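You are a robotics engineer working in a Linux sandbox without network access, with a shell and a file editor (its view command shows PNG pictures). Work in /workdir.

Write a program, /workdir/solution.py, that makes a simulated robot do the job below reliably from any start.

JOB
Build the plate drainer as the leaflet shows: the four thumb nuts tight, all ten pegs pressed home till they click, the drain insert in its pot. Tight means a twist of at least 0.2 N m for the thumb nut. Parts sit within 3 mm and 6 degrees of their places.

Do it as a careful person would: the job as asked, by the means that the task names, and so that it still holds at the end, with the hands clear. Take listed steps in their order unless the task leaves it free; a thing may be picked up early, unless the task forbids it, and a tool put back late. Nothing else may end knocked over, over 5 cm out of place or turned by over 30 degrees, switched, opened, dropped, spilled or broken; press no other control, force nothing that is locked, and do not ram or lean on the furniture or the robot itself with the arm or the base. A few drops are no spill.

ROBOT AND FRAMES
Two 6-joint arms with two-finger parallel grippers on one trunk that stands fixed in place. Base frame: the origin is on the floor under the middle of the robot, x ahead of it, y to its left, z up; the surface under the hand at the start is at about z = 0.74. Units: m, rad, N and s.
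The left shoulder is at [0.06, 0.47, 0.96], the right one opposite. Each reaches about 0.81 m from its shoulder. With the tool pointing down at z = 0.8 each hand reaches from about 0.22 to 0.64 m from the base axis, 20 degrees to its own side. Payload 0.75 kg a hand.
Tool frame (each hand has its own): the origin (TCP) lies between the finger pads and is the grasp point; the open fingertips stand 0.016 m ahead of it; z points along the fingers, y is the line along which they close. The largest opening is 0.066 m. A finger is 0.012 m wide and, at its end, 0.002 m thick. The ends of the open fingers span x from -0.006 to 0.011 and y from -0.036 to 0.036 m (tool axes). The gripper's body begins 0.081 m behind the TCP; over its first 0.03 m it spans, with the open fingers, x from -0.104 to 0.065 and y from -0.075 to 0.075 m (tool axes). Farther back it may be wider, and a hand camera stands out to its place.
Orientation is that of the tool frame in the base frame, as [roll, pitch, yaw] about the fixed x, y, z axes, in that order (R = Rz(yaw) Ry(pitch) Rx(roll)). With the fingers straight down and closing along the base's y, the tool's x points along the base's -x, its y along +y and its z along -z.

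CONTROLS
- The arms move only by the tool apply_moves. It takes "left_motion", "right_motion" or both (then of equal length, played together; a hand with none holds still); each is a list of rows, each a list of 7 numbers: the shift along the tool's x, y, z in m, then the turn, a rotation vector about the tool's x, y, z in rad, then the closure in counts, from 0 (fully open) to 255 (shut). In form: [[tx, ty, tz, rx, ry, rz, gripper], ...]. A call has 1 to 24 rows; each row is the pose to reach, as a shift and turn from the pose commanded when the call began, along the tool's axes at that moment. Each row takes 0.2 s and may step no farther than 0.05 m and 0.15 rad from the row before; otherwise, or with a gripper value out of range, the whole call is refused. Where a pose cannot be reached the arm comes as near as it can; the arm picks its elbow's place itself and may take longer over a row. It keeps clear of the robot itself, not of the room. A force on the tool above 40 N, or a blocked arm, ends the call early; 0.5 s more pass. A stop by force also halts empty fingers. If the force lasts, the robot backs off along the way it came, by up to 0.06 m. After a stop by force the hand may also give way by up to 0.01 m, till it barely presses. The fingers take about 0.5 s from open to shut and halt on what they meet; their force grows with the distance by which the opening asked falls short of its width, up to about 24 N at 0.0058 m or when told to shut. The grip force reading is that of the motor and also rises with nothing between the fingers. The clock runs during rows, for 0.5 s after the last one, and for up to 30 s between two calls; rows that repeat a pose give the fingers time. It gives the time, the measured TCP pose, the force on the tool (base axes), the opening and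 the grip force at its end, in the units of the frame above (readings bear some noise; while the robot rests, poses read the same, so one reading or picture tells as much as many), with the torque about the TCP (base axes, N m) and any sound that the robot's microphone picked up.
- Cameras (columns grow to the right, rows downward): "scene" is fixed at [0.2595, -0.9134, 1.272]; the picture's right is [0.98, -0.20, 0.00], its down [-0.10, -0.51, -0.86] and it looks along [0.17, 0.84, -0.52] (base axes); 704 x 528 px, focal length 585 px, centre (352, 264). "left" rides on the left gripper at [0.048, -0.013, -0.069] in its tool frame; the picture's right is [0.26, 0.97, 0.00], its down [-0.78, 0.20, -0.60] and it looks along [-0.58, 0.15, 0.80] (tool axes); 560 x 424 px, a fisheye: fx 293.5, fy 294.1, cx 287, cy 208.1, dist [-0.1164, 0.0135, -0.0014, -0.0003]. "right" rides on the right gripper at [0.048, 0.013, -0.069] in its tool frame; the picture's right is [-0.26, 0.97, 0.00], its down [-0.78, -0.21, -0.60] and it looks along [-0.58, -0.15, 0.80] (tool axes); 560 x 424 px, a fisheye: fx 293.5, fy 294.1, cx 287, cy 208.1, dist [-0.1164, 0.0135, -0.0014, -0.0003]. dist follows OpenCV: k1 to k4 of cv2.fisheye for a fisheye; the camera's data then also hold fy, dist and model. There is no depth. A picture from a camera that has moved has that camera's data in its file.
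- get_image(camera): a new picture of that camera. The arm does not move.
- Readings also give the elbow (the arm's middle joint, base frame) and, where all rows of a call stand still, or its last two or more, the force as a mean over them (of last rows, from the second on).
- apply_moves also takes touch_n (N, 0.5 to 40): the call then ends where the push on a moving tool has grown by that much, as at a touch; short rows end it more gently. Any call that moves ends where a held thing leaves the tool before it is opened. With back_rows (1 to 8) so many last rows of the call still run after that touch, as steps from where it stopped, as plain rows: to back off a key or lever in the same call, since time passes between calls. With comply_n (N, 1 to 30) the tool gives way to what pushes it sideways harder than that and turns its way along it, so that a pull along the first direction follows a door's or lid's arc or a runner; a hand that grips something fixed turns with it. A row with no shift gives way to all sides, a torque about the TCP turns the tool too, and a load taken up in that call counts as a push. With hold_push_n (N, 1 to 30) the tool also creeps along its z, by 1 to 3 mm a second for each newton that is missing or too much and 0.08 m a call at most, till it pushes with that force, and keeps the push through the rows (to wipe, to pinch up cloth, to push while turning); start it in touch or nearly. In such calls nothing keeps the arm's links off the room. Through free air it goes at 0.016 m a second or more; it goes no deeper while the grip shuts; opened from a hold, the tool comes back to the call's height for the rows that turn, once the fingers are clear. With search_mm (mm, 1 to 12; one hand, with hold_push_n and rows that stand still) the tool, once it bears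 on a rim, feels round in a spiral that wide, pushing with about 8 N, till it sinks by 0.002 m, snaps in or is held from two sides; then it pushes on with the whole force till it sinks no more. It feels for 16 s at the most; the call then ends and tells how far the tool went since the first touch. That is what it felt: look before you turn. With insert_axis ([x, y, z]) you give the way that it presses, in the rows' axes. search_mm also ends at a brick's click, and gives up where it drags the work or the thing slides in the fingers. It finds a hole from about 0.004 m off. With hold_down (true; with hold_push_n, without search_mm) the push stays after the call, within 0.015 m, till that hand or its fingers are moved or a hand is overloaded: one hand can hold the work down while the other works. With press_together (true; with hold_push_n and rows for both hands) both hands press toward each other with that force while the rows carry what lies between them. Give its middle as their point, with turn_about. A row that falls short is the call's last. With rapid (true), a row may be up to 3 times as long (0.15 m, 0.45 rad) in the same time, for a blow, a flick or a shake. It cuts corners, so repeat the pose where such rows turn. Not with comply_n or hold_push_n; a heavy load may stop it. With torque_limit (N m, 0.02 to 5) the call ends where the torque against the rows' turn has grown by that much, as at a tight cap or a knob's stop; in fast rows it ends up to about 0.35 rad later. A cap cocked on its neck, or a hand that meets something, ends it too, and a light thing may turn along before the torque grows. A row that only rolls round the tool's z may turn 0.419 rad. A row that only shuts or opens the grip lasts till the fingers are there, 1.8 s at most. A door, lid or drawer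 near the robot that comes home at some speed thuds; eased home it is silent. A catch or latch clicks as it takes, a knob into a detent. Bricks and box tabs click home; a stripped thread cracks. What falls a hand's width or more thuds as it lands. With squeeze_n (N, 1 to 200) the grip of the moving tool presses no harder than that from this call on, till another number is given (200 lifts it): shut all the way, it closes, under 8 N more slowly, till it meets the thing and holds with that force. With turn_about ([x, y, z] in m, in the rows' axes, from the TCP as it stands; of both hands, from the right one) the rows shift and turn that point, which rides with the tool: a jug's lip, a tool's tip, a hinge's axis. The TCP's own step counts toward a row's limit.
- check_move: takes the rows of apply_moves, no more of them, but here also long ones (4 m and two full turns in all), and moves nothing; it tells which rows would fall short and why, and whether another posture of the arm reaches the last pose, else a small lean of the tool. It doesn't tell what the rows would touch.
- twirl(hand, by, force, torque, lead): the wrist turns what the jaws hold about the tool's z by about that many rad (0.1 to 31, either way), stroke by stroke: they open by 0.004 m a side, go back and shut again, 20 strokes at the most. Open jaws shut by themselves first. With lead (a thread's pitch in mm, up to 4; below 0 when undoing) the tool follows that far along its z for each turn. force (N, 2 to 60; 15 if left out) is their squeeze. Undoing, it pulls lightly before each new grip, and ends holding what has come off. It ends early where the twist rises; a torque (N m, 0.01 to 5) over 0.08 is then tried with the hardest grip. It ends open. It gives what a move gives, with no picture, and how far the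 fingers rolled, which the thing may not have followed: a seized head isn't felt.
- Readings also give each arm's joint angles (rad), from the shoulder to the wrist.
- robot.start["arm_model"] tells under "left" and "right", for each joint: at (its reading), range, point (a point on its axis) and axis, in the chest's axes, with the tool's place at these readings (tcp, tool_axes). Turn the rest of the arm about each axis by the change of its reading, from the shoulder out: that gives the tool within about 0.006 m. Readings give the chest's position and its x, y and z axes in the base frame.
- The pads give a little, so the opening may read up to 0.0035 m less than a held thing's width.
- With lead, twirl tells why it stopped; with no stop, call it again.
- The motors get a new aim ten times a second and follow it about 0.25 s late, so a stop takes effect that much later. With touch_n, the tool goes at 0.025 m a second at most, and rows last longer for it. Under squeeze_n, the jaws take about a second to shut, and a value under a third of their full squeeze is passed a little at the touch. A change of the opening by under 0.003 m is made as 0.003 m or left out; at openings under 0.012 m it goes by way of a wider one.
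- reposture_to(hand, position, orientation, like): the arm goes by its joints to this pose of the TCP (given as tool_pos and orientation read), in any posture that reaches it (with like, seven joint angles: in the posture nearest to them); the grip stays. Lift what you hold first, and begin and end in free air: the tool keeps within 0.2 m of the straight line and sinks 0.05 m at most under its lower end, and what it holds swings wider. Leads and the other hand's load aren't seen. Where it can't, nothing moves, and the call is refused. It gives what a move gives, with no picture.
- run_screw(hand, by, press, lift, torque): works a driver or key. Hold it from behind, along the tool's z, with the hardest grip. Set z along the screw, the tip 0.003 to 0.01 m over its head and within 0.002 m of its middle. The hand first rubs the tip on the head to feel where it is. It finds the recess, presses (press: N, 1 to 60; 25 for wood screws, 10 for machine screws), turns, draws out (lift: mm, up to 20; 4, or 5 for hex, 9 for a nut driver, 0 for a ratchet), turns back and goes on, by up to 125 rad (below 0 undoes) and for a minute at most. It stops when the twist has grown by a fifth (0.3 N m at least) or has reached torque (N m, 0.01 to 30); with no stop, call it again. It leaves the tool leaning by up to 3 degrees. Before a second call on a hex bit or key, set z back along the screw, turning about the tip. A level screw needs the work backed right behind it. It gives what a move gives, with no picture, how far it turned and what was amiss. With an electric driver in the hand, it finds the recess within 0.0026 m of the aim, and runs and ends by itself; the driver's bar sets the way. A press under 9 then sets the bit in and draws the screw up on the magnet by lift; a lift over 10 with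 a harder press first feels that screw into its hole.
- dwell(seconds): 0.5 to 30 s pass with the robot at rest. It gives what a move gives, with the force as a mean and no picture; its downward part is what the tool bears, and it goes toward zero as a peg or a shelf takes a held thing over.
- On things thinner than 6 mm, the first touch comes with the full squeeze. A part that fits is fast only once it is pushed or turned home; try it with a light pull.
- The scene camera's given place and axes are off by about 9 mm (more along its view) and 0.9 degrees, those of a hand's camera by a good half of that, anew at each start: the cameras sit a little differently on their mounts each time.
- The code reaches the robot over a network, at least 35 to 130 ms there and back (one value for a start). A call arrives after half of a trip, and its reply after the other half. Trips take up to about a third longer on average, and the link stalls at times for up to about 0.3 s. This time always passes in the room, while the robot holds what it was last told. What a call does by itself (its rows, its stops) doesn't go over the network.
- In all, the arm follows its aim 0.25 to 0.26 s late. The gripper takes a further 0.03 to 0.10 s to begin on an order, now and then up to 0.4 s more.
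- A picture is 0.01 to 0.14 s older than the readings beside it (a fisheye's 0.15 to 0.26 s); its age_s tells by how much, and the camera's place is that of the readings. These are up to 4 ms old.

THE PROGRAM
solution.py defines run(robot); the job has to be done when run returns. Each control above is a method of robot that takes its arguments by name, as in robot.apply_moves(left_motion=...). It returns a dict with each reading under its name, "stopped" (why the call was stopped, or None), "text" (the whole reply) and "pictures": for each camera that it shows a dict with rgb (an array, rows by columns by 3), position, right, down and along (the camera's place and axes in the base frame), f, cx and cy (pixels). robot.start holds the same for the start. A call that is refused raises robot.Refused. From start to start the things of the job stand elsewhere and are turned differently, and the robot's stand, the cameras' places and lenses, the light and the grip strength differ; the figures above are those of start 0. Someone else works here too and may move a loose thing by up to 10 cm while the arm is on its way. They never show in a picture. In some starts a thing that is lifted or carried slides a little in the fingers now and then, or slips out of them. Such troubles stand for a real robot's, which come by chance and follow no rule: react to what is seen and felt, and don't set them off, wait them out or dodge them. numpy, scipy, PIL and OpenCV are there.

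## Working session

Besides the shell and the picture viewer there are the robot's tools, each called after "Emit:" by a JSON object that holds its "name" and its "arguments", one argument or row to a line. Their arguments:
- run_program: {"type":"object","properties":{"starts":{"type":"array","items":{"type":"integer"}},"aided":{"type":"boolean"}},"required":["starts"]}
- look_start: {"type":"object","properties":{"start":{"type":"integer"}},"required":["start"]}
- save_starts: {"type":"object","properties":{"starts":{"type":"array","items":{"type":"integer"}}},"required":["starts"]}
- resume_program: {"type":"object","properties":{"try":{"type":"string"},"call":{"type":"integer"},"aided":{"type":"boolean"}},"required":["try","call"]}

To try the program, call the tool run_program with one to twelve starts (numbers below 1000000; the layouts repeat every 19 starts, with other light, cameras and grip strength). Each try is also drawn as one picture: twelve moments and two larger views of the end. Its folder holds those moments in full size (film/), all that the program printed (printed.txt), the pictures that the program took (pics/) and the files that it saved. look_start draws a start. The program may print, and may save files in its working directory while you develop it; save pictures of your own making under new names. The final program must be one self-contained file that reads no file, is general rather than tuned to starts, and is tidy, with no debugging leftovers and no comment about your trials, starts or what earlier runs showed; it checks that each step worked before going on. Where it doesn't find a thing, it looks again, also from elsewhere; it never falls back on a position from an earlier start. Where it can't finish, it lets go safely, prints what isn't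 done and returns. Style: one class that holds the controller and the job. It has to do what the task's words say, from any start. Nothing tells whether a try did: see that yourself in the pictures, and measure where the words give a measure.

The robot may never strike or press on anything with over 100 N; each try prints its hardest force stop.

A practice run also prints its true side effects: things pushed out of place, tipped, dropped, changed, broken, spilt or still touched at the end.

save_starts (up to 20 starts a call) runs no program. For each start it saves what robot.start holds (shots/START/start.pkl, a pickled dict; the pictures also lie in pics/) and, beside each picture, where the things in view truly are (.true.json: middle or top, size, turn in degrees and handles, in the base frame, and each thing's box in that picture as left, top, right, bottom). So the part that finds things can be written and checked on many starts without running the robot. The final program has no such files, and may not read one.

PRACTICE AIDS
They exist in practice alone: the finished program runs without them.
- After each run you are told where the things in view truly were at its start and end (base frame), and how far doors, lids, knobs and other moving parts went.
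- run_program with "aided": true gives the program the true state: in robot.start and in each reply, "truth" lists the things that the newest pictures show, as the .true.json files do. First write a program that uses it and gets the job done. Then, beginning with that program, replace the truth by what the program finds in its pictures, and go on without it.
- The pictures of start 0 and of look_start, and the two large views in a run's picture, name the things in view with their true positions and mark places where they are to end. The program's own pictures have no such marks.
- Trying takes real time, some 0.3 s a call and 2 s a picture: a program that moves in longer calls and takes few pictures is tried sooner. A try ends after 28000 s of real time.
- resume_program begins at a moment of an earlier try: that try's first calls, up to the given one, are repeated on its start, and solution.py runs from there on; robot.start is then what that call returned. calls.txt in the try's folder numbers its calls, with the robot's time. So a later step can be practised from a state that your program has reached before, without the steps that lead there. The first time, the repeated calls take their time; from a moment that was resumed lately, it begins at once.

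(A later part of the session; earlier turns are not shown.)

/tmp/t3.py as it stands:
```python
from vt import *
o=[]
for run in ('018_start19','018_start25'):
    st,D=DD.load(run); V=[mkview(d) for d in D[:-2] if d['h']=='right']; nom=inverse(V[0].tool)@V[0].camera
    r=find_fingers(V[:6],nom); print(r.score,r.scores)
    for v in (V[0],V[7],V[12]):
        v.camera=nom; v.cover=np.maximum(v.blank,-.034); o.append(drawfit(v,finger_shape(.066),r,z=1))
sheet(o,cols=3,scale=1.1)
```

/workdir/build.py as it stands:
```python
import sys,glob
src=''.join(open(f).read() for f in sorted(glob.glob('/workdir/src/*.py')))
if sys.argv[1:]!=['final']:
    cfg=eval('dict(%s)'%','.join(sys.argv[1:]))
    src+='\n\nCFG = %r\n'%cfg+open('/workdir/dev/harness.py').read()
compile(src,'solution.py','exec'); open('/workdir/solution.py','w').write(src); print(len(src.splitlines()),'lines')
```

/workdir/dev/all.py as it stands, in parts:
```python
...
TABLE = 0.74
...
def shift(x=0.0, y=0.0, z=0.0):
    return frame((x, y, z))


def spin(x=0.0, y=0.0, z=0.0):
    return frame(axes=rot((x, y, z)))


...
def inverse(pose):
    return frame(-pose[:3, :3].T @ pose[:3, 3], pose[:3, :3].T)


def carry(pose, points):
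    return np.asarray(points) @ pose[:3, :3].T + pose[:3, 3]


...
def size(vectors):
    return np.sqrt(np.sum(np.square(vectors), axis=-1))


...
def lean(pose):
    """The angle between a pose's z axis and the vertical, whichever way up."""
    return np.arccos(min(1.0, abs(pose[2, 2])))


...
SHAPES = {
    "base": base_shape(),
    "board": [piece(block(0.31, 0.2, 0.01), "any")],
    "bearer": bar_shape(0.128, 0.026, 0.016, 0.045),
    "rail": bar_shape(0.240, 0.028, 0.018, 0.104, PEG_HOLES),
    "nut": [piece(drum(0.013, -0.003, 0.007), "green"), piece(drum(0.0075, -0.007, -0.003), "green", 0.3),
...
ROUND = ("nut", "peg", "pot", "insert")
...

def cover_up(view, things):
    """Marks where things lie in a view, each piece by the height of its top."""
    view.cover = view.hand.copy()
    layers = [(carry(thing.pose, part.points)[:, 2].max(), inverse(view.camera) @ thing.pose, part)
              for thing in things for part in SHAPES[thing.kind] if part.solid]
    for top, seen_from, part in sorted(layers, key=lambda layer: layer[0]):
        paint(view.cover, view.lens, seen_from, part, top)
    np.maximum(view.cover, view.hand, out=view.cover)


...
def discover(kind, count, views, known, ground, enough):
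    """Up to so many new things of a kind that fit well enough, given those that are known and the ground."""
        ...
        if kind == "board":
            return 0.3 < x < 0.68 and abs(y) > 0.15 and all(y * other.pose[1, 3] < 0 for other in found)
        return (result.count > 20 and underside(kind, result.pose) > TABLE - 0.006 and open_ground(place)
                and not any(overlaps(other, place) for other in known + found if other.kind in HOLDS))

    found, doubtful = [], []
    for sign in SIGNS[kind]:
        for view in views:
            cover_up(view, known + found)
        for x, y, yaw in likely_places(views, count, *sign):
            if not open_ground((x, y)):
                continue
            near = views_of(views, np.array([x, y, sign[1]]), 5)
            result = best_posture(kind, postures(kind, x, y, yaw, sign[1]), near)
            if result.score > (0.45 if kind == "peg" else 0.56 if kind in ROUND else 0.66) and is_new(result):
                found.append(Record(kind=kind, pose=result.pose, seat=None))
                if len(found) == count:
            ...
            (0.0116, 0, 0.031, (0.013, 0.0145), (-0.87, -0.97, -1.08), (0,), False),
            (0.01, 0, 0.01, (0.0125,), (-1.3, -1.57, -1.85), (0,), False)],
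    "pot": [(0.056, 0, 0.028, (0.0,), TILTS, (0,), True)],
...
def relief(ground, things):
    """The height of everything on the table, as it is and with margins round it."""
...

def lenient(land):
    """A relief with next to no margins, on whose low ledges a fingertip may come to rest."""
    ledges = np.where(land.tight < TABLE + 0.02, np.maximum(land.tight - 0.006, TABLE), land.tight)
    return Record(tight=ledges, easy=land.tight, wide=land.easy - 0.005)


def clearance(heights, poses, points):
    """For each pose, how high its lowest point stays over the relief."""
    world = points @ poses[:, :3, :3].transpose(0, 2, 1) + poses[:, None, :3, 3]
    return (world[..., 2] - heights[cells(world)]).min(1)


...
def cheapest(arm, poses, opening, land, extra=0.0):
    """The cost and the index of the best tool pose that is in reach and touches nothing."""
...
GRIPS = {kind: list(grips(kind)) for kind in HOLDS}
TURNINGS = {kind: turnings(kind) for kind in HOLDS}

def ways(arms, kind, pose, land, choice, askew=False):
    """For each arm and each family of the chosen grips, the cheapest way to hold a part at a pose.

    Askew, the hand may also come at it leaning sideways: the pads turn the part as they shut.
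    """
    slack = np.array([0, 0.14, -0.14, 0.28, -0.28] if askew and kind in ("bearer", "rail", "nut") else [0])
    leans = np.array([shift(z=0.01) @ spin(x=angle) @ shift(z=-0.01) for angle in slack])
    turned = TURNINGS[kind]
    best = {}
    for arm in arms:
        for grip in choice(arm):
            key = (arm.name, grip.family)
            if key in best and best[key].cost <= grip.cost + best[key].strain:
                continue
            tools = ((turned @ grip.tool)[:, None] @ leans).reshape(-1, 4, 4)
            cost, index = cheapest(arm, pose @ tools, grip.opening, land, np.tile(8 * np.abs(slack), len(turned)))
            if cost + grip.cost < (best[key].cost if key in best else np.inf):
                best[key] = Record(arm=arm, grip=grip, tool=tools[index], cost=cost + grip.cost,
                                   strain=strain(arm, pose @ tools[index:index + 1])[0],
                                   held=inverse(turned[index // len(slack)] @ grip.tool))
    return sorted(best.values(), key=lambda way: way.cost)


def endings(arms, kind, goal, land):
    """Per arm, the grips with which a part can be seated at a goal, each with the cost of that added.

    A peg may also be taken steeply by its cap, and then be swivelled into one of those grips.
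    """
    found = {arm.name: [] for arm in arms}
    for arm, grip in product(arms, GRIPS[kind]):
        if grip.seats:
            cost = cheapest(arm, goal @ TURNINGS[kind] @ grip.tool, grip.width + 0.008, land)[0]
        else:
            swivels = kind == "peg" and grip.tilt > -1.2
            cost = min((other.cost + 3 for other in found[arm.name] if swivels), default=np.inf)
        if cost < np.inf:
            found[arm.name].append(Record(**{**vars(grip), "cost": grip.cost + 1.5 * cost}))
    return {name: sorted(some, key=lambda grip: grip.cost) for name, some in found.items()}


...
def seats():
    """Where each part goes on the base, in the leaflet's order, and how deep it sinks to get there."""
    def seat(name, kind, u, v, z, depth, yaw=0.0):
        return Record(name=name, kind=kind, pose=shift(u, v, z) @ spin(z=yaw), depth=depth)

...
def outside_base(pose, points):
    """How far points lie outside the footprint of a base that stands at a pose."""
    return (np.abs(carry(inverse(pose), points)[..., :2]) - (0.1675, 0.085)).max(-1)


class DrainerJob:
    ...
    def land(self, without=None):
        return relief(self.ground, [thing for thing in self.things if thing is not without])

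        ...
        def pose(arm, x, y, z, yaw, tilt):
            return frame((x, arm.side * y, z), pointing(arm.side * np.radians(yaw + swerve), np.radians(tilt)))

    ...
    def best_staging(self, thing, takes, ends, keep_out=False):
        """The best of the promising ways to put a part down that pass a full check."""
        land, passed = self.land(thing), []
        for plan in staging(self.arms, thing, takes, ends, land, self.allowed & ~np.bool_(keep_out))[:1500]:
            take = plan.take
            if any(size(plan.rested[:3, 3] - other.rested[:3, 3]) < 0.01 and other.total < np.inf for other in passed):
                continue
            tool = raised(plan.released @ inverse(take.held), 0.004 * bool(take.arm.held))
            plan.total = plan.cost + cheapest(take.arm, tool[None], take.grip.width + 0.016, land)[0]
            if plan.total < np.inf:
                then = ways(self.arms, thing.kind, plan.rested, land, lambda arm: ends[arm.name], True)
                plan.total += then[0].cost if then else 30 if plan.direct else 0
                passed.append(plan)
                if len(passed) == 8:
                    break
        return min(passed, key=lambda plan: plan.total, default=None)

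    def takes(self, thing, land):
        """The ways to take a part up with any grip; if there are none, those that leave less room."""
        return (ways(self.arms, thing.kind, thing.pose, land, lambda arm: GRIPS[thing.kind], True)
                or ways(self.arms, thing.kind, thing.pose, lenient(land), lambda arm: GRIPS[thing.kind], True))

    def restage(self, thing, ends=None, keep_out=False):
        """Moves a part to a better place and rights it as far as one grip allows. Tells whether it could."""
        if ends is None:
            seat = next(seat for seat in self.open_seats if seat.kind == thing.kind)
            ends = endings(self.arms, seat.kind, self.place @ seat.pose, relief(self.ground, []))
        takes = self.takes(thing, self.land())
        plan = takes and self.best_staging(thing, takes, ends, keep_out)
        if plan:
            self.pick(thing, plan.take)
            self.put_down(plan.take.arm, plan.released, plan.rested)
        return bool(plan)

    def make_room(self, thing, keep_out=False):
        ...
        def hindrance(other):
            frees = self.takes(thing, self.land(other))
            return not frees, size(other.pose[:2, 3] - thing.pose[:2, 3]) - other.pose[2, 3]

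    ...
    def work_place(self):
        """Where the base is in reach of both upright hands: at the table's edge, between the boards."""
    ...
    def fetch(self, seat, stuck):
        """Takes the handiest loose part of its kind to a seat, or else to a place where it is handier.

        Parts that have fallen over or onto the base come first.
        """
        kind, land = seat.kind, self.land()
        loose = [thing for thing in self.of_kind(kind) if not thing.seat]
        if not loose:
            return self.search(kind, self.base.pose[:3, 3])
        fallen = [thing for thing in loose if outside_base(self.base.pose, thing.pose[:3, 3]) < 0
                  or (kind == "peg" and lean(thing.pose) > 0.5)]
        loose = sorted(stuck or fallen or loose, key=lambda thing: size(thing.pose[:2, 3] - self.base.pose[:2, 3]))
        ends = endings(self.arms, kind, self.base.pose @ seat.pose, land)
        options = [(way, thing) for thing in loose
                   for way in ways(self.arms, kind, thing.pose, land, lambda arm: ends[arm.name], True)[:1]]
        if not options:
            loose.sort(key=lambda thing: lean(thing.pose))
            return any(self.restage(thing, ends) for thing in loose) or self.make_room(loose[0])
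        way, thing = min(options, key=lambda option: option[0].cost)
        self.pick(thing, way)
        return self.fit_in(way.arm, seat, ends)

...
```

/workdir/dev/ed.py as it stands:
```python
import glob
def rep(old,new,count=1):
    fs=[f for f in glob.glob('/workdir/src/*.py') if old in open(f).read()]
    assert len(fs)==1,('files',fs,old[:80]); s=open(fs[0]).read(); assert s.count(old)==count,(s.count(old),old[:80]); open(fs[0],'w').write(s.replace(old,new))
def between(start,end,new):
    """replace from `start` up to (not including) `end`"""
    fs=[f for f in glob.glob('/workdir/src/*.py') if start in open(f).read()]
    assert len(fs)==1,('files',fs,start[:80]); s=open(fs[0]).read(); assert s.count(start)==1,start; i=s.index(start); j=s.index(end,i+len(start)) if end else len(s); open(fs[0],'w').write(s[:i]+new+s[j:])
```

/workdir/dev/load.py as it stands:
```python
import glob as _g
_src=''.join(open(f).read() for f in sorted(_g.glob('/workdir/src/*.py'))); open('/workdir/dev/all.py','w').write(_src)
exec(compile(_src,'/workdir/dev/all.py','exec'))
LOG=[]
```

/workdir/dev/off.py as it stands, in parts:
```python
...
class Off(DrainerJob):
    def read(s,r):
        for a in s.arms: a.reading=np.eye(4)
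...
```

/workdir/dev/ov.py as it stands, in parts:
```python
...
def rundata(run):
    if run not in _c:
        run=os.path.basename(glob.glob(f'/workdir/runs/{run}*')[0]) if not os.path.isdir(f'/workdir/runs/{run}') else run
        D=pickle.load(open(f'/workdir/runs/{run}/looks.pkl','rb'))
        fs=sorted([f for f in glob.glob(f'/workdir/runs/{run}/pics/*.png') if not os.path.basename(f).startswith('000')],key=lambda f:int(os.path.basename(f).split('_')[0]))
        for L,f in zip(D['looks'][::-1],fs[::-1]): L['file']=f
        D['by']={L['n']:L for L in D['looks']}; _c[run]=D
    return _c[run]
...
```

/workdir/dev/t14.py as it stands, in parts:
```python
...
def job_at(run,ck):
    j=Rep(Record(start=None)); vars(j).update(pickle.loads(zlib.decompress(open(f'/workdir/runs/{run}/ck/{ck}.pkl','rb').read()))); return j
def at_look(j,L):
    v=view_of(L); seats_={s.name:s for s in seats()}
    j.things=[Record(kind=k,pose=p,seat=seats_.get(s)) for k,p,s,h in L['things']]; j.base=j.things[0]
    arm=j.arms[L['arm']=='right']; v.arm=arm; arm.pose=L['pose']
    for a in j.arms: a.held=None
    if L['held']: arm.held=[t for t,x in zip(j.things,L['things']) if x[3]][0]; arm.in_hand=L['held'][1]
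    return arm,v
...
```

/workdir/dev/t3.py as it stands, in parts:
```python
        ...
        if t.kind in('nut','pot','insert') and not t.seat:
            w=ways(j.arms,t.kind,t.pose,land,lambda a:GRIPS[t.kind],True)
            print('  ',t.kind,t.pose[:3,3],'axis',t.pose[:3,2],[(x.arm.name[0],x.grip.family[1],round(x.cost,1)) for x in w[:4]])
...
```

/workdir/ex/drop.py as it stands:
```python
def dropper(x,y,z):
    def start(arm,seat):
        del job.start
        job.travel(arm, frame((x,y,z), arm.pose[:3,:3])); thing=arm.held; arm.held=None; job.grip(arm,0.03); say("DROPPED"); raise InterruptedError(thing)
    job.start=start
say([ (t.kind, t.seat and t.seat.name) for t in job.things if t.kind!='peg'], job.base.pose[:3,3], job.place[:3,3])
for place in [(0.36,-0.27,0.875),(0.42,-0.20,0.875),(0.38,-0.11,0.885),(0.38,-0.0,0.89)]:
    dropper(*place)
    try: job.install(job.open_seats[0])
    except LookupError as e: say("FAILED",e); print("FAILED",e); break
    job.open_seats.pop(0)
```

Emit:
{"name": "resume_program", "arguments": {
  "try": "027_start19",
  "call": 217
}}

```text
start 19: the program ran to its end; ended at 403 s after 37 calls; force stops 0; side effects: none; picture: runs/041_start19/film.png
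truly, at the start (base frame, m): drainer base middle [0.523, -0.039, 0.764], turned -96.0 degrees; short bearer middle [0.327, -0.031, 0.748], turned 66.0 degrees; peg rail middle [0.477, 0.285, 0.759], turned -2.0 degrees; short bearer middle [0.554, 0.216, 0.758], turned -2.0 degrees; peg rail middle [0.52, 0.363, 0.759], turned 11.0 degrees; cutlery pot middle [0.312, -0.386, 0.786], turned 99.0 degrees; drain insert middle [0.354, -0.294, 0.8], turned 57.0 degrees; thumb nut middle [0.447, -0.513, 0.747], turned -42.0 degrees; thumb nut middle [0.337, -0.21, 0.747], turned -84.0 degrees; thumb nut middle [0.608, -0.245, 0.751], turned -2.0 degrees; thumb nut middle [0.396, -0.486, 0.747], turned 95.0 degrees; plate peg middle [0.425, -0.279, 0.792], turned -90.0 degrees; plate peg middle [0.425, -0.317, 0.792], turned -90.0 degrees; plate peg middle [0.425, -0.355, 0.792], turned -90.0 degrees; plate peg middle [0.425, -0.393, 0.792], turned -90.0 degrees; plate peg middle [0.425, -0.431, 0.792], turned -90.0 degrees
truly, at the end (base frame, m): drainer base middle [0.379, -0.022, 0.764], turned -91.0 degrees; short bearer middle [0.377, -0.088, 0.754], turned -1.0 degrees; peg rail middle [0.335, 0.017, 0.771], turned -91.0 degrees; short bearer middle [0.381, 0.121, 0.754], turned -1.0 degrees; peg rail middle [0.424, 0.015, 0.771], turned -91.0 degrees; cutlery pot middle [0.312, -0.386, 0.786], turned 99.0 degrees; drain insert middle [0.368, -0.549, 0.79], turned 57.0 degrees; thumb nut middle [0.447, -0.513, 0.747], turned -42.0 degrees; thumb nut middle [0.337, -0.21, 0.747], turned -84.0 degrees; thumb nut middle [0.423, -0.089, 0.787], turned 116.0 degrees; plate peg middle [0.425, -0.279, 0.792], turned -90.0 degrees; plate peg middle [0.425, -0.317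, 0.792], turned -90.0 degrees; plate peg middle [0.425, -0.355, 0.792], turned -90.0 degrees; plate peg middle [0.425, -0.393, 0.792], turned -90.0 degrees; plate peg middle [0.425, -0.431, 0.792], turned -90.0 degrees; plate peg middle [0.475, -0.279, 0.792], turned -90.0 degrees
^^^^^^^^^^^^^^^^^^^
  File "solution.py", line 1379, in persist
    return step(*arguments)
  File "solution.py", line 1792, in fetch
    return any(self.restage(thing, ends) for thing in loose) or self.make_room(loose[0])
                                                                ~~~~~~~~~~~~~~^^^^^^^^^^
  File "solution.py", line 2061, in outer
    try: r = inner(s, *a, **k)
             ~~~~~^^^^^^^^^^^^
  File "solution.py", line 1469, in make_room
    if not any(self.restage(other, keep_out=keep_out) for other in sorted(near, key=hindrance)):
           ~~~^^^^^^^^^^^^^^^^^^^^^^^^^^^^^^^^^^^^^^^^^^^^^^^^^^^^^^^^^^^^^^^^^^^^^^^^^^^^^^^^^
RuntimeError: generator raised StopIteration

calls 254 sim 403 wall 568
```

```bash
cd /workdir && dev/lg 041_start19 'install' 70 170 | grep -v '^#'; ./py dev/ov.py 041 $(grep -o 'look #[0-9]*' runs/041_start19/log.txt | tr -d 'look #' | sed -n 2,7p) -c 3 -s .45
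```

```text
> install peg 1 of the far row
> pick peg@(471.1,-431.1,792.9) l0 right a-0.52 r0.0 o30 c2.7
- sight_loose peg@(471.1,-431.1,792.9) l0 = None [1 fits s0.69 n88 d(0.9,-0.7,0.2) r(-3.1,5.1,0.0)]
> fit_in right peg 1 of the far row
DROPPED
> search peg [ 0.3611 -0.2708  0.8392]
- sight_base  = (374.4,-21.1,740.6)l0 
> pick peg@(405.4,-127.6,791.7) l0 right a-0.52 r0.0 o30 c2.7
- sight_loose peg@(405.4,-127.6,791.7) l0 = ASTRAY [1 fits s0.17 n87 d(0.6,-0.3,-0.2) r(-0.5,1.1,0.2)]
> search peg [ 0.4054 -0.1276  0.7917]
- sight_base  = (374.9,-22.0,741.1)l0 
> restage peg@(418.7,-244.7,747.8) l87
> make_room peg@(418.7,-244.7,747.8) l87
> restage insert@(350.1,-294.0,801.1) l0
> pick insert@(350.1,-294.0,801.1) l0 right a0.00 r0.0 o33 c0.0
- sight_loose insert@(350.1,-294.0,801.1) l0 = None [1 fits s0.62 n112 d(-0.1,0.4,-0.1) r(-2.0,-9.3,1.7)]
> put_down right (364.0,-548.0,790.0)l0 (364.0,-548.0,790.0)l0
- sight_held right = True [1 fits s0.62 n135 d(0.8,0.4,0.1) r(3.5,-1.3,1.4)]
- sight_loose insert@(363.6,-547.8,790.0) l0 = None [1 fits s0.62 n111 d(0.6,-0.3,1.0) r(-3.1,-2.9,2.8)]
> restage peg@(418.7,-244.7,747.8) l87
> make_room peg@(418.7,-244.7,747.8) l87
> restage nut@(333.2,-209.7,747.2) l0
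Traceback (most recent call last):
File "solution.py",line 1469,in <genexpr>
if not any(self.restage(other,keep_out=keep_out) for other in sorted(near,key=hindrance)):
~~~~~~~~~~~~^^^^^^^^^^^^^^^^^^^^^^^^^^
File "solution.py",line 2061,in outer
try: r = inner(s,*a,**k)
~~~~~^^^^^^^^^^^^
File "solution.py",line 1451,in restage
seat = next(seat for seat in self.open_seats if seat.kind == thing.kind)
StopIteration

The above exception was the direct cause of the following exception:

Traceback (most recent call last):
File "solution.py",line 2086,in run
if CFG.get("script"): exec(open(CFG["script"]).read(),{**globals(),"job": job})
~~~~^^^^^^^^^^^^^^^^^^^^^^^^^^^^^^^^^^^^^^^^^^^^^^^^^^^^^^^
File "<string>",line 9,in <module>
File "solution.py",line 2061,in outer
try: r = inner(s,*a,**k)
~~~~~^^^^^^^^^^^^
File "solution.py",line 1932,in installTraceback (most recent call last):
  File "/workdir/dev/ov.py", line 49, in <module>
    im=overlay(D['by'][int(it)],a.z)
               ^
NameError: name 'D' is not defined
```

View /workdir/v/s.png

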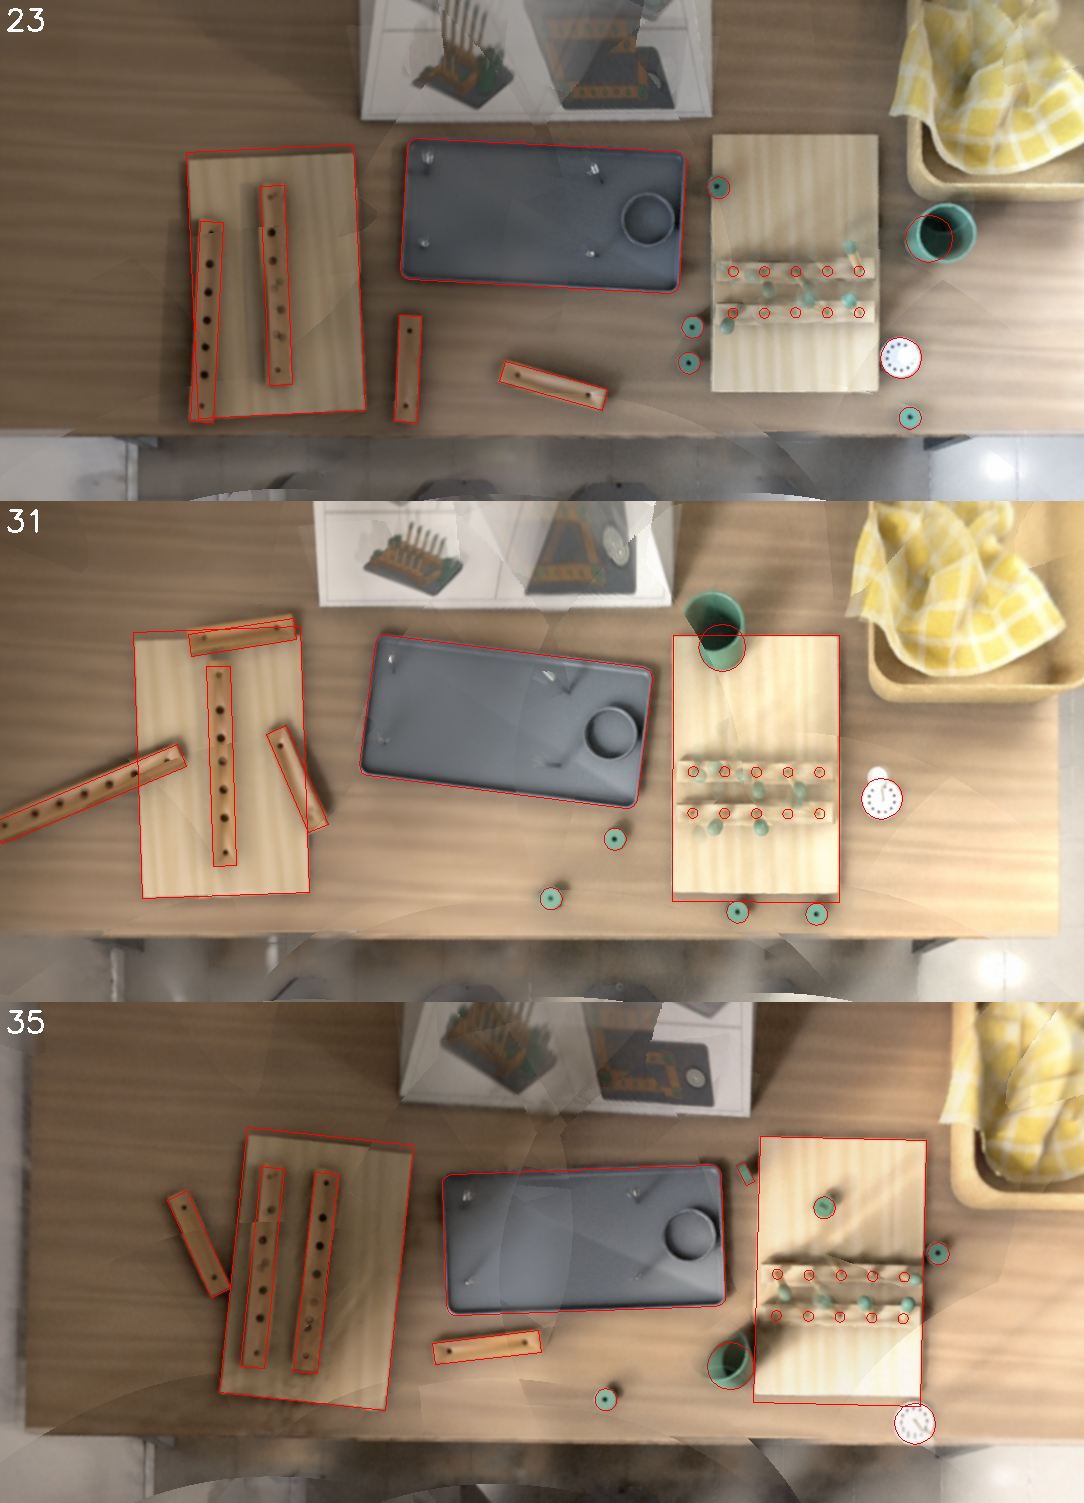

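```bash
cd /workdir && ./py dev/ov.py 041_start19 $(grep -o 'look #[0-9]*' runs/041_start19/log.txt | sed 's/look #//' | sed -n '2,4p;6,8p') -c 3 -s .5; grep -c . runs/041_start19/log.txt; grep 'look #' runs/041_start19/log.txt | tr -d ' ' | tr '\n' ' '
```

```text
150
look#219 look#229 look#231 look#233 look#235 look#238 look#240 look#242 look#244 look#250 look#254 
```

View /workdir/v/s.png

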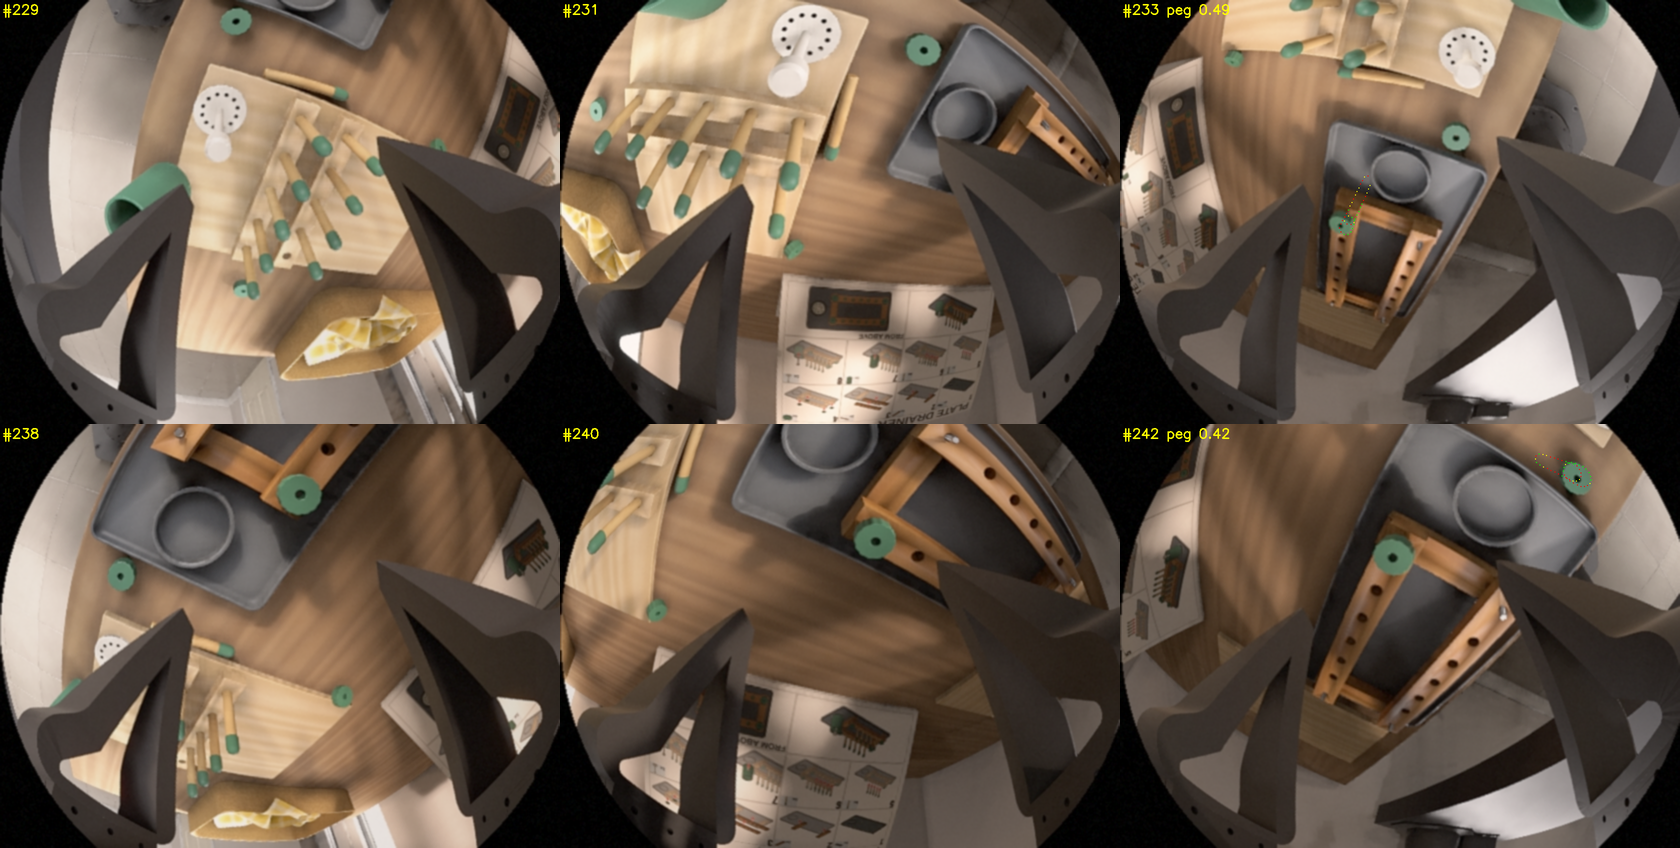

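```bash
cd /workdir && cat > dev/e1.py <<'E'
exec(open('/workdir/dev/ed.py').read())
between('''def cover_up(view, things):''','''    for top, seen_from, part in sorted''','''def cover_up(view, things, lift=0.0):
    """Marks where things lie in a view, each piece by the height of its top; round things so much higher."""
    view.cover = view.hand.copy()
    layers = [(carry(thing.pose, part.points)[:, 2].max() + lift * (thing.kind in ROUND),
               inverse(view.camera) @ thing.pose, part)
              for thing in things for part in SHAPES[thing.kind] if part.solid]
''')
rep('''            cover_up(view, known + found)''','''            cover_up(view, known + found, 0.1)''')
between('''def lenient(land):''','''def clearance(''','''def lenient(land, give):
    """A relief with next to no margins, whose low ledges count as so much lower."""
    ledges = np.where(land.heights < TABLE + 0.02, np.maximum(land.heights - give, TABLE), land.tight)
    return Record(tight=ledges, easy=land.tight, wide=land.easy - 0.005)


''')
between('''def ways(arms, kind, pose, land, choice, askew=False):''','''def endings(''','''def ways(arms, kind, pose, land, choice, cramped=False):
    """For each arm and each family of the chosen grips, the cheapest way to hold a part at a pose.

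    The hand may come at a low part leaning sideways, and in a cramped place with one finger
    right at its flank: the pads turn and centre it as they shut.
    """
    slants = (0, 0.14, -0.14, 0.28, -0.28) if kind in ("bearer", "rail", "nut") else (0,)
    slacks = np.array(list(product(slants, (0, 1, -1) if cramped else (0,))))
    leans = np.array([shift(z=0.01) @ spin(x=slant) @ shift(z=-0.01) for slant, _ in slacks])
    turned, best = TURNINGS[kind], {}
    for arm in arms:
        for grip in choice(arm):
            key = (arm.name, grip.family)
            if key in best and best[key].cost <= grip.cost + best[key].strain:
                continue
            leans[:, 1, 3] = 0.01 * np.sin(slacks[:, 0]) + slacks[:, 1] * (
                (grip.opening - grip.width) / 2 + (0.001 if kind == "peg" else -0.001))
            tools = ((turned @ grip.tool)[:, None] @ leans).reshape(-1, 4, 4)
            cost, index = cheapest(arm, pose @ tools, grip.opening, land, np.tile(np.abs(slacks) @ (8, 1), len(turned)))
            if cost + grip.cost < (best[key].cost if key in best else np.inf):
                best[key] = Record(arm=arm, grip=grip, tool=tools[index], cost=cost + grip.cost,
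                                   strain=strain(arm, pose @ tools[index:index + 1])[0],
                                   held=inverse(turned[index // len(slacks)] @ grip.tool))
    return sorted(best.values(), key=lambda way: way.cost)


''')
between('''    def takes(self, thing, land):''','''    def restage(self''','''    def takes(self, thing, without=None):
        """The ways to take a part up with any grip; if there are none, those that leave less room."""
        def any_grip(_):
            return GRIPS[thing.kind]

        others = [other for other in self.things if other is not thing and other is not without]
        return (ways(self.arms, thing.kind, thing.pose, self.land(without), any_grip)
                or ways(self.arms, thing.kind, thing.pose,
                        lenient(relief(self.ground, others), 0.006 if thing.kind == "nut" else 0.002), any_grip, True))

''')
rep('''self.takes(thing, self.land())''','''self.takes(thing)''')
rep('''            frees = self.takes(thing, self.land(other))
            return not frees, size(''','''            return not self.takes(thing, other), size(''')
rep('''land, lambda arm: ends[arm.name], True)
''','''land, lambda arm: ends[arm.name])
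''')
rep('''next(seat for seat in self.open_seats if seat.kind == thing.kind)''','''next(seat for seat in self.open_seats + seats() if seat.kind == thing.kind)''')
rep('''            (0.01, 0, 0.01, (0.0125,), (-1.3, -1.57, -1.85), (0,), False)],''','''            *[(0.01, 0, height, (0.0125,), (-1.3, -1.57, -1.85), (0,), False) for height in (0.01, -0.02)]],''')
between('''        fallen = [thing for thing in loose if outside_base''','''        ends = endings(self.arms, kind, self.base.pose @ seat.pose, land)''','''        fallen = [thing for thing in loose if (outside_base(self.base.pose, thing.pose[:3, 3]) < 0
                                               or (kind == "peg" and lean(thing.pose) > 0.5)) and self.takes(thing)]
        loose = sorted(stuck or fallen or loose, key=lambda thing: size(thing.pose[:2, 3] - self.base.pose[:2, 3]))
''')
rep('''lambda arm: ends[arm.name], True)[:1]]''','''lambda arm: ends[arm.name])[:1]]''')
rep('''        Parts that have fallen over or onto the base come first.''','''        Parts that have fallen over or onto the base come first, if the hand can get at them.''')
E
python3 dev/e1.py; sed -i 's/lambda a:GRIPS\[t.kind\],True/lambda a:GRIPS[t.kind]/' dev/t3.py; ./py dev/off.py 33 35 30 27; grep -n 'pick nut\|pick insert' v/off33.txt v/off35.txt | cut -c1-170
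cat > dev/t15.py <<'E'
exec(open('/workdir/dev/t14.py').read().split("if __name__=='__main__':\n    D=")[0])
D=rundata('041_start19'); j=job_at('041_start19',217); j.place=j.work_place()
V=[at_look(j,D['by'][n])[1] for n in (229,231,233)]; t0=time.time()
f=discover('peg',1,V,j.things,j.ground,.56); print([(t.pose[:3,3],t.pose[:3,2]) for t in f],time.time()-t0)
j.things+=f; p=f[0]; t0=time.time(); print([(w.arm.name,w.grip.family,w.cost) for w in j.takes(p)],time.time()-t0)
j.things=[t for t in j.things if t.kind!='peg' or t is p or t.pose[1,3]<-.33]
for w in j.takes(p): print(w.arm.name,w.grip.family,w.grip.opening,w.cost,(p.pose@w.tool)[:3,3])
E
./py dev/t15.py
```

```text
27(8) base y-31 picks 26 worst 3.6 6s
30(11) base y-15 picks 25 worst 4.2 5s
33(14) base y16 picks 25 worst 7.3 5s
35(16) base y-15 picks 25 worst 3.3 5s
v/off33.txt:2:  pick nut [ 0.438 -0.127  0.747] l0 R s0.512 t0 a0.00 c0.0 -> put [ 0.424 -0.24   0.757] l0/0 R s0.431 t0
v/off33.txt:8:  pick nut [ 0.424 -0.24   0.757] l0 R s0.431 t0 a0.00 c3.1 => far right nut R s0.581 t0 c2.1
v/off33.txt:9:  pick nut [ 0.36  -0.349  0.747] l0 R s0.324 t0 a0.00 c0.0 => near right nut R s0.523 t0 c0.0
v/off33.txt:10:  pick nut [ 0.686 -0.249  0.758] l0 R s0.583 t21 a0.26 c5.9 -> put [0.368 0.04  0.787] l0/0 R s0.543 t14
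v/off33.txt:11:  pick nut [0.368 0.04  0.787] l0 L s0.531 t0 a0.00 c0.0 => far left nut L s0.508 t0 c0.0
v/off33.txt:13:  pick nut [ 0.687 -0.144  0.747] l0 R s0.563 t48 a-0.85 c5.2 -> put [0.368 0.012 0.787] l0/0 R s0.501 t48
v/off33.txt:14:  pick nut [0.368 0.012 0.787] l0 L s0.554 t0 a0.00 c0.5 => near left nut L s0.441 t0 c0.0
v/off33.txt:26:  pick insert [ 0.676 -0.323  0.803] l0 R s0.538 t29 a-0.52 c1.3 => insert R s0.427 t29 c0.6
v/off35.txt:2:  pick nut [ 0.324 -0.076  0.747] l0 R s0.474 t0 a0.00 c0.0 -> put [ 0.368 -0.324  0.757] l0/0 R s0.341 t0
v/off35.txt:9:  pick nut [ 0.368 -0.324  0.757] l0 R s0.341 t0 a0.00 c0.0 => far right nut R s0.535 t0 c0.0
v/off35.txt:10:  pick nut [ 0.554 -0.339  0.756] l0 R s0.511 t0 a0.00 c0.0 => near right nut R s0.478 t0 c0.0
v/off35.txt:11:  pick nut [ 0.499 -0.475  0.747] l0 R s0.442 t14 a-0.26 c0.3 -> put [0.38  0.012 0.753] l0/0 R s0.553 t14
v/off35.txt:12:  pick nut [0.38  0.012 0.753] l0 L s0.560 t0 a0.00 c0.8 => far left nut L s0.504 t0 c0.0
v/off35.txt:13:  pick nut [ 0.594 -0.242  0.753] l88 R s0.537 t20 a-1.35 c2.5 -> put [0.336 0.04  0.787] l25/0 R s0.520 t52
v/off35.txt:14:  pick nut [0.336 0.04  0.787] l0 L s0.513 t0 a0.00 c0.0 => near left nut L s0.443 t0 c0.0
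v/off35.txt:26:  pick insert [ 0.295 -0.447  0.792] l0 R s0.251 t0 a0.00 c0.0 => insert R s0.471 t0 c0.0
[(array([ 0.4194, -0.2452,  0.7457]), array([ 0.9951,  0.098 , -0.0111]))] 0.9703395366668701
[('right', (0, -1.57, -0.02), np.float64(11.446935073846852))] 0.14156079292297363
right (0, -1.57, -0.02) 0.027999999999999997 11.446935073846852 [ 0.4039 -0.2491  0.7617]
```

```bash
cd /workdir && python3 build.py "resume='/workdir/runs/027_start19/ck/217.pkl'" "script='/workdir/ex/drop.py'" "ck=('swivel',)"
```

```text
2098 lines
```

Emit:
{"name": "resume_program", "arguments": {
  "try": "027_start19",
  "call": 217
}}

```text
start 19: the program ran to its end; ended at 818 s after 230 calls; force stops 0; side effects: none; picture: runs/042_start19/film.png
truly, at the start (base frame, m): drainer base middle [0.523, -0.039, 0.764], turned -96.0 degrees; short bearer middle [0.327, -0.031, 0.748], turned 66.0 degrees; peg rail middle [0.477, 0.285, 0.759], turned -2.0 degrees; short bearer middle [0.554, 0.216, 0.758], turned -2.0 degrees; peg rail middle [0.52, 0.363, 0.759], turned 11.0 degrees; cutlery pot middle [0.312, -0.386, 0.786], turned 99.0 degrees; drain insert middle [0.354, -0.294, 0.8], turned 57.0 degrees; thumb nut middle [0.447, -0.513, 0.747], turned -42.0 degrees; thumb nut middle [0.337, -0.21, 0.747], turned -84.0 degrees; thumb nut middle [0.608, -0.245, 0.751], turned -2.0 degrees; thumb nut middle [0.396, -0.486, 0.747], turned 95.0 degrees; plate peg middle [0.425, -0.279, 0.792], turned -90.0 degrees; plate peg middle [0.425, -0.317, 0.792], turned -90.0 degrees; plate peg middle [0.425, -0.355, 0.792], turned -90.0 degrees; plate peg middle [0.425, -0.393, 0.792], turned -90.0 degrees; plate peg middle [0.425, -0.431, 0.792], turned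 -90.0 degrees
truly, at the end (base frame, m): drainer base middle [0.379, -0.022, 0.764], turned -91.0 degrees; short bearer middle [0.377, -0.088, 0.754], turned -1.0 degrees; peg rail middle [0.335, 0.017, 0.771], turned -91.0 degrees; short bearer middle [0.381, 0.121, 0.754], turned -1.0 degrees; peg rail middle [0.424, 0.015, 0.771], turned -91.0 degrees; cutlery pot middle [0.371, -0.161, 0.783], turned 129.0 degrees; drain insert middle [0.354, -0.294, 0.8], turned 57.0 degrees; thumb nut middle [0.447, -0.513, 0.747], turned -42.0 degrees; thumb nut middle [0.337, -0.21, 0.747], turned -84.0 degrees; thumb nut middle [0.608, -0.245, 0.751], turned -2.0 degrees; thumb nut middle [0.423, -0.089, 0.787], turned 116.0 degrees; plate peg middle [0.425, -0.279, 0.792], turned -90.0 degrees; plate peg middle [0.425, -0.317, 0.792], turned -90.0 degrees; plate peg middle [0.425, -0.355, 0.792], turned -90.0 degrees; plate peg middle [0.425, -0.393, 0.792], turned -90.0 degrees; plate peg middle [0.425, -0.431, 0.792], turned -90.0 degrees
FAILED a pot was not found
calls 447 sim 818 wall 569
```

```bash
cd /workdir; dev/sm 042; dev/lg 042_start19 'install' 400 170 | grep -v '^#' | head -90
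```

```text
== 042_start19
[217] pf1: R-0.52 SEARCH R-0.52+<snap> 414s | [267] pf2: R-0.52 SEARCH R-0.52+<snap> 89s | [319] pot: R-0.26 SEARCH R0.00 !sight_loose SEARCH 314s
> install peg 1 of the far row
> pick peg@(471.1,-431.1,792.9) l0 right a-0.52 r0.0 o30 c2.7
- sight_loose peg@(471.1,-431.1,792.9) l0 = None [1 fits s0.66 n88 d(1.0,-0.8,0.0) r(-2.2,3.3,0.1)]
> fit_in right peg 1 of the far row
DROPPED
> search peg [ 0.3577 -0.269   0.8398]
- sight_base  = (374.5,-21.2,740.5)l0 
> pick peg@(471.2,-393.1,792.5) l0 right a-0.52 r0.0 o30 c2.7
- sight_loose peg@(471.2,-393.1,792.5) l0 = None [1 fits s0.72 n90 d(1.2,-0.9,0.4) r(-1.4,1.8,1.0)]
> fit_in right peg 1 of the far row
> start right peg 1 of the far row
> line_up right peg 1 of the far row (422.5,82.3,843.6)l29 None
- sight_held right True = True [22 fits s0.80 n93 d(-0.5,0.3,-0.7) r(8.0,-12.6,-3.0)]
- sight_base  = (375.4,-21.1,740.7)l0 [1 fits s0.79 n80 d(0.8,0.1,0.7) r(0.4,-0.6,-3.7)]
- aim peg 1 of the far row = (421.9,79.8,809.8)l0 [4 fits s0.87 n130 d(46.1,36.6,32.1) r(1.7,-1.8,-4.1)]
> enter right peg 1 of the far row (424.5,82.5,843.4)l28 0 0
> lodge right peg 1 of the far row (424.5,82.5,843.4)l28
- sight_held right = True [1 fits s0.85 n93 d(0.4,-0.0,-0.6) r(3.9,18.3,-1.6)]
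> press peg@(422.0,80.0,816.3) l0 peg 1 of the far row
- sight_base  = (375.4,-19.6,740.9)l0 [1 fits s0.70 n132 d(0.5,1.5,0.9) r(3.3,-0.3,-0.0)]
- aim peg 1 of the far row = (422.0,82.0,810.1)l0 [4 fits s0.89 n115 d(45.7,38.8,32.3) r(4.0,0.5,-1.3)]
- standing left peg@(422.0,80.0,816.3) l0 peg 1 of the far row = 0.01166 
- sight_base  = (375.5,-19.7,740.8)l0 [1 fits s0.73 n134 d(0.8,-1.0,0.8) r(3.3,-0.1,0.6)]
- aim peg 1 of the far row = (422.0,81.7,810.1)l0 [4 fits s0.87 n113 d(45.8,36.1,32.3) r(4.1,1.0,-1.4)]
- standing left peg@(422.0,82.3,808.5) l0 peg 1 of the far row = 0.003944 
CHECKPOINT 267 t 414 wall 92
> install peg 2 of the far row
> pick peg@(471.3,-354.8,792.3) l0 right a-0.52 r0.0 o30 c1.3
- sight_loose peg@(471.3,-354.8,792.3) l0 = None [1 fits s0.72 n90 d(0.9,-1.0,0.4) r(-1.7,1.7,0.9)]
> fit_in right peg 2 of the far row
DROPPED
> search peg [ 0.42   -0.2028  0.8396]
- sight_base  = (374.8,-21.1,740.9)l0 
> pick peg@(471.3,-316.7,792.3) l0 right a-0.52 r0.0 o30 c1.3
- sight_loose peg@(471.3,-316.7,792.3) l0 = None [1 fits s0.67 n88 d(0.7,-0.9,0.1) r(-1.9,1.9,0.7)]
> fit_in right peg 2 of the far row
> start right peg 2 of the far row
> line_up right peg 2 of the far row (421.7,49.8,842.9)l29 None
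- sight_held right True = True [22 fits s0.78 n95 d(-0.7,0.4,-0.7) r(3.1,-17.0,-0.4)]
- sight_base  = (375.0,-21.2,740.6)l0 [1 fits s0.73 n87 d(0.3,-0.1,0.6) r(0.5,0.1,-5.2)]
- aim peg 2 of the far row = (421.0,47.7,809.4)l0 [4 fits s0.88 n133 d(45.6,36.3,31.9) r(0.6,-0.8,-5.7)]
> enter right peg 2 of the far row (423.3,50.0,842.0)l28 0 0
> lodge right peg 2 of the far row (423.3,50.0,842.0)l28
- sight_held right = True [1 fits s0.82 n91 d(0.2,0.0,-0.4) r(1.0,-1.1,-0.2)]
> press peg@(421.0,47.7,816.3) l0 peg 2 of the far row
- sight_base  = (375.7,-19.9,740.1)l0 [1 fits s0.64 n150 d(1.2,1.5,0.1) r(2.6,-0.5,-1.6)]
- aim peg 2 of the far row = (421.6,49.8,809.1)l0 [4 fits s0.88 n151 d(46.2,38.8,31.4) r(4.7,0.7,-2.4)]
- standing left peg@(421.0,47.7,816.3) l0 peg 2 of the far row = 0.007873 
- sight_base  = (376.1,-19.6,740.1)l0 [1 fits s0.65 n142 d(1.2,-0.8,0.1) r(1.7,0.0,2.0)]
- aim peg 2 of the far row = (421.9,49.6,808.8)l0 [4 fits s0.87 n139 d(46.1,36.1,31.2) r(3.7,1.3,-0.6)]
- standing left peg@(421.5,50.1,808.5) l0 peg 2 of the far row = 0.003641 
CHECKPOINT 319 t 504 wall 201
> install pot
> pick pot@(308.2,-385.5,785.8) l17 right a-0.26 r0.0 o66 c2.0
- sight_loose pot@(308.2,-385.5,785.8) l17 = None [1 fits s0.81 n221 d(0.9,-0.5,0.7) r(6.8,3.5,-1.6)]
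> fit_in right pot
DROPPED
> search pot [ 0.3945 -0.1078  0.8574]
- sight_base  = (374.9,-21.3,740.9)l0 
- sight_base  = (374.8,-21.8,740.8)l0 
- sight_base  = (375.2,-21.1,740.4)l0 
- sight_base  = (375.0,-20.0,740.6)l0 
- sight_base  = (375.7,-20.7,740.4)l0 
- sight_base  = (376.1,-21.2,739.9)l0 
- sight_base  = None 
> pick pot@(368.4,-155.4,783.5) l8 right a0.00 r0.0 o66 c3.8
- sight_loose pot@(368.4,-155.4,783.5) l8 = ASTRAY [1 fits s0.05 n208 d(-0.3,1.1,0.0) r(-9.8,-1.8,-3.1)]
> search pot [ 0.3684 -0.1554  0.7835]
- sight_base  = (374.8,-21.7,740.5)l0 
- sight_base  = (374.6,-21.9,740.8)l0 
- sight_base  = (374.8,-21.2,740.4)l0 
- sight_base  = (375.4,-21.9,739.9)l0 
- sight_base  = (374.6,-20.2,740.6)l0 
- sight_base  = None 
- sight_base  = (375.4,-20.9,740.4)l0 
- sight_base  = (376.0,-21.6,740.5)l0 
- sight_base  = None 
FAILED a pot was not found
```

```bash
cd /workdir && grep -B3 'sight_loose pot\|standing left peg' runs/042_start19/log.txt | grep 'look #' | tr -d ' ' | tr '\n' ' '; grep 'standing.*peg' runs/039_start38/log.txt | awk '{print $NF}' | tr '\n' ' '; ./py dev/ov.py 042_start19 $(grep -B3 'sight_loose pot\|standing left peg' runs/042_start19/log.txt | grep 'look #' | sed 's/.*look #//' | sed -n '1,2p;6p') 329 331 333 -c 3 -s .5
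```

```text
look#259 look#267 look#311 look#319 look#323 look#383 0.006661 0.001899 ASTRAY 0.004931 -0.0001173 0.009897 0.002283 0.00388 -0.0009343 0.01034 -0.001238 0.007008 -0.0003718 0.01067 0.0024 0.009897 0.002003 0.006465 0.002853 0.006623 -0.0007299 Traceback (most recent call last):
  File "/workdir/dev/ov.py", line 49, in <module>
    im=overlay(D['by'][int(it)],a.z)
               ~~~~~~~^^^^^^^^^
KeyError: 329
```

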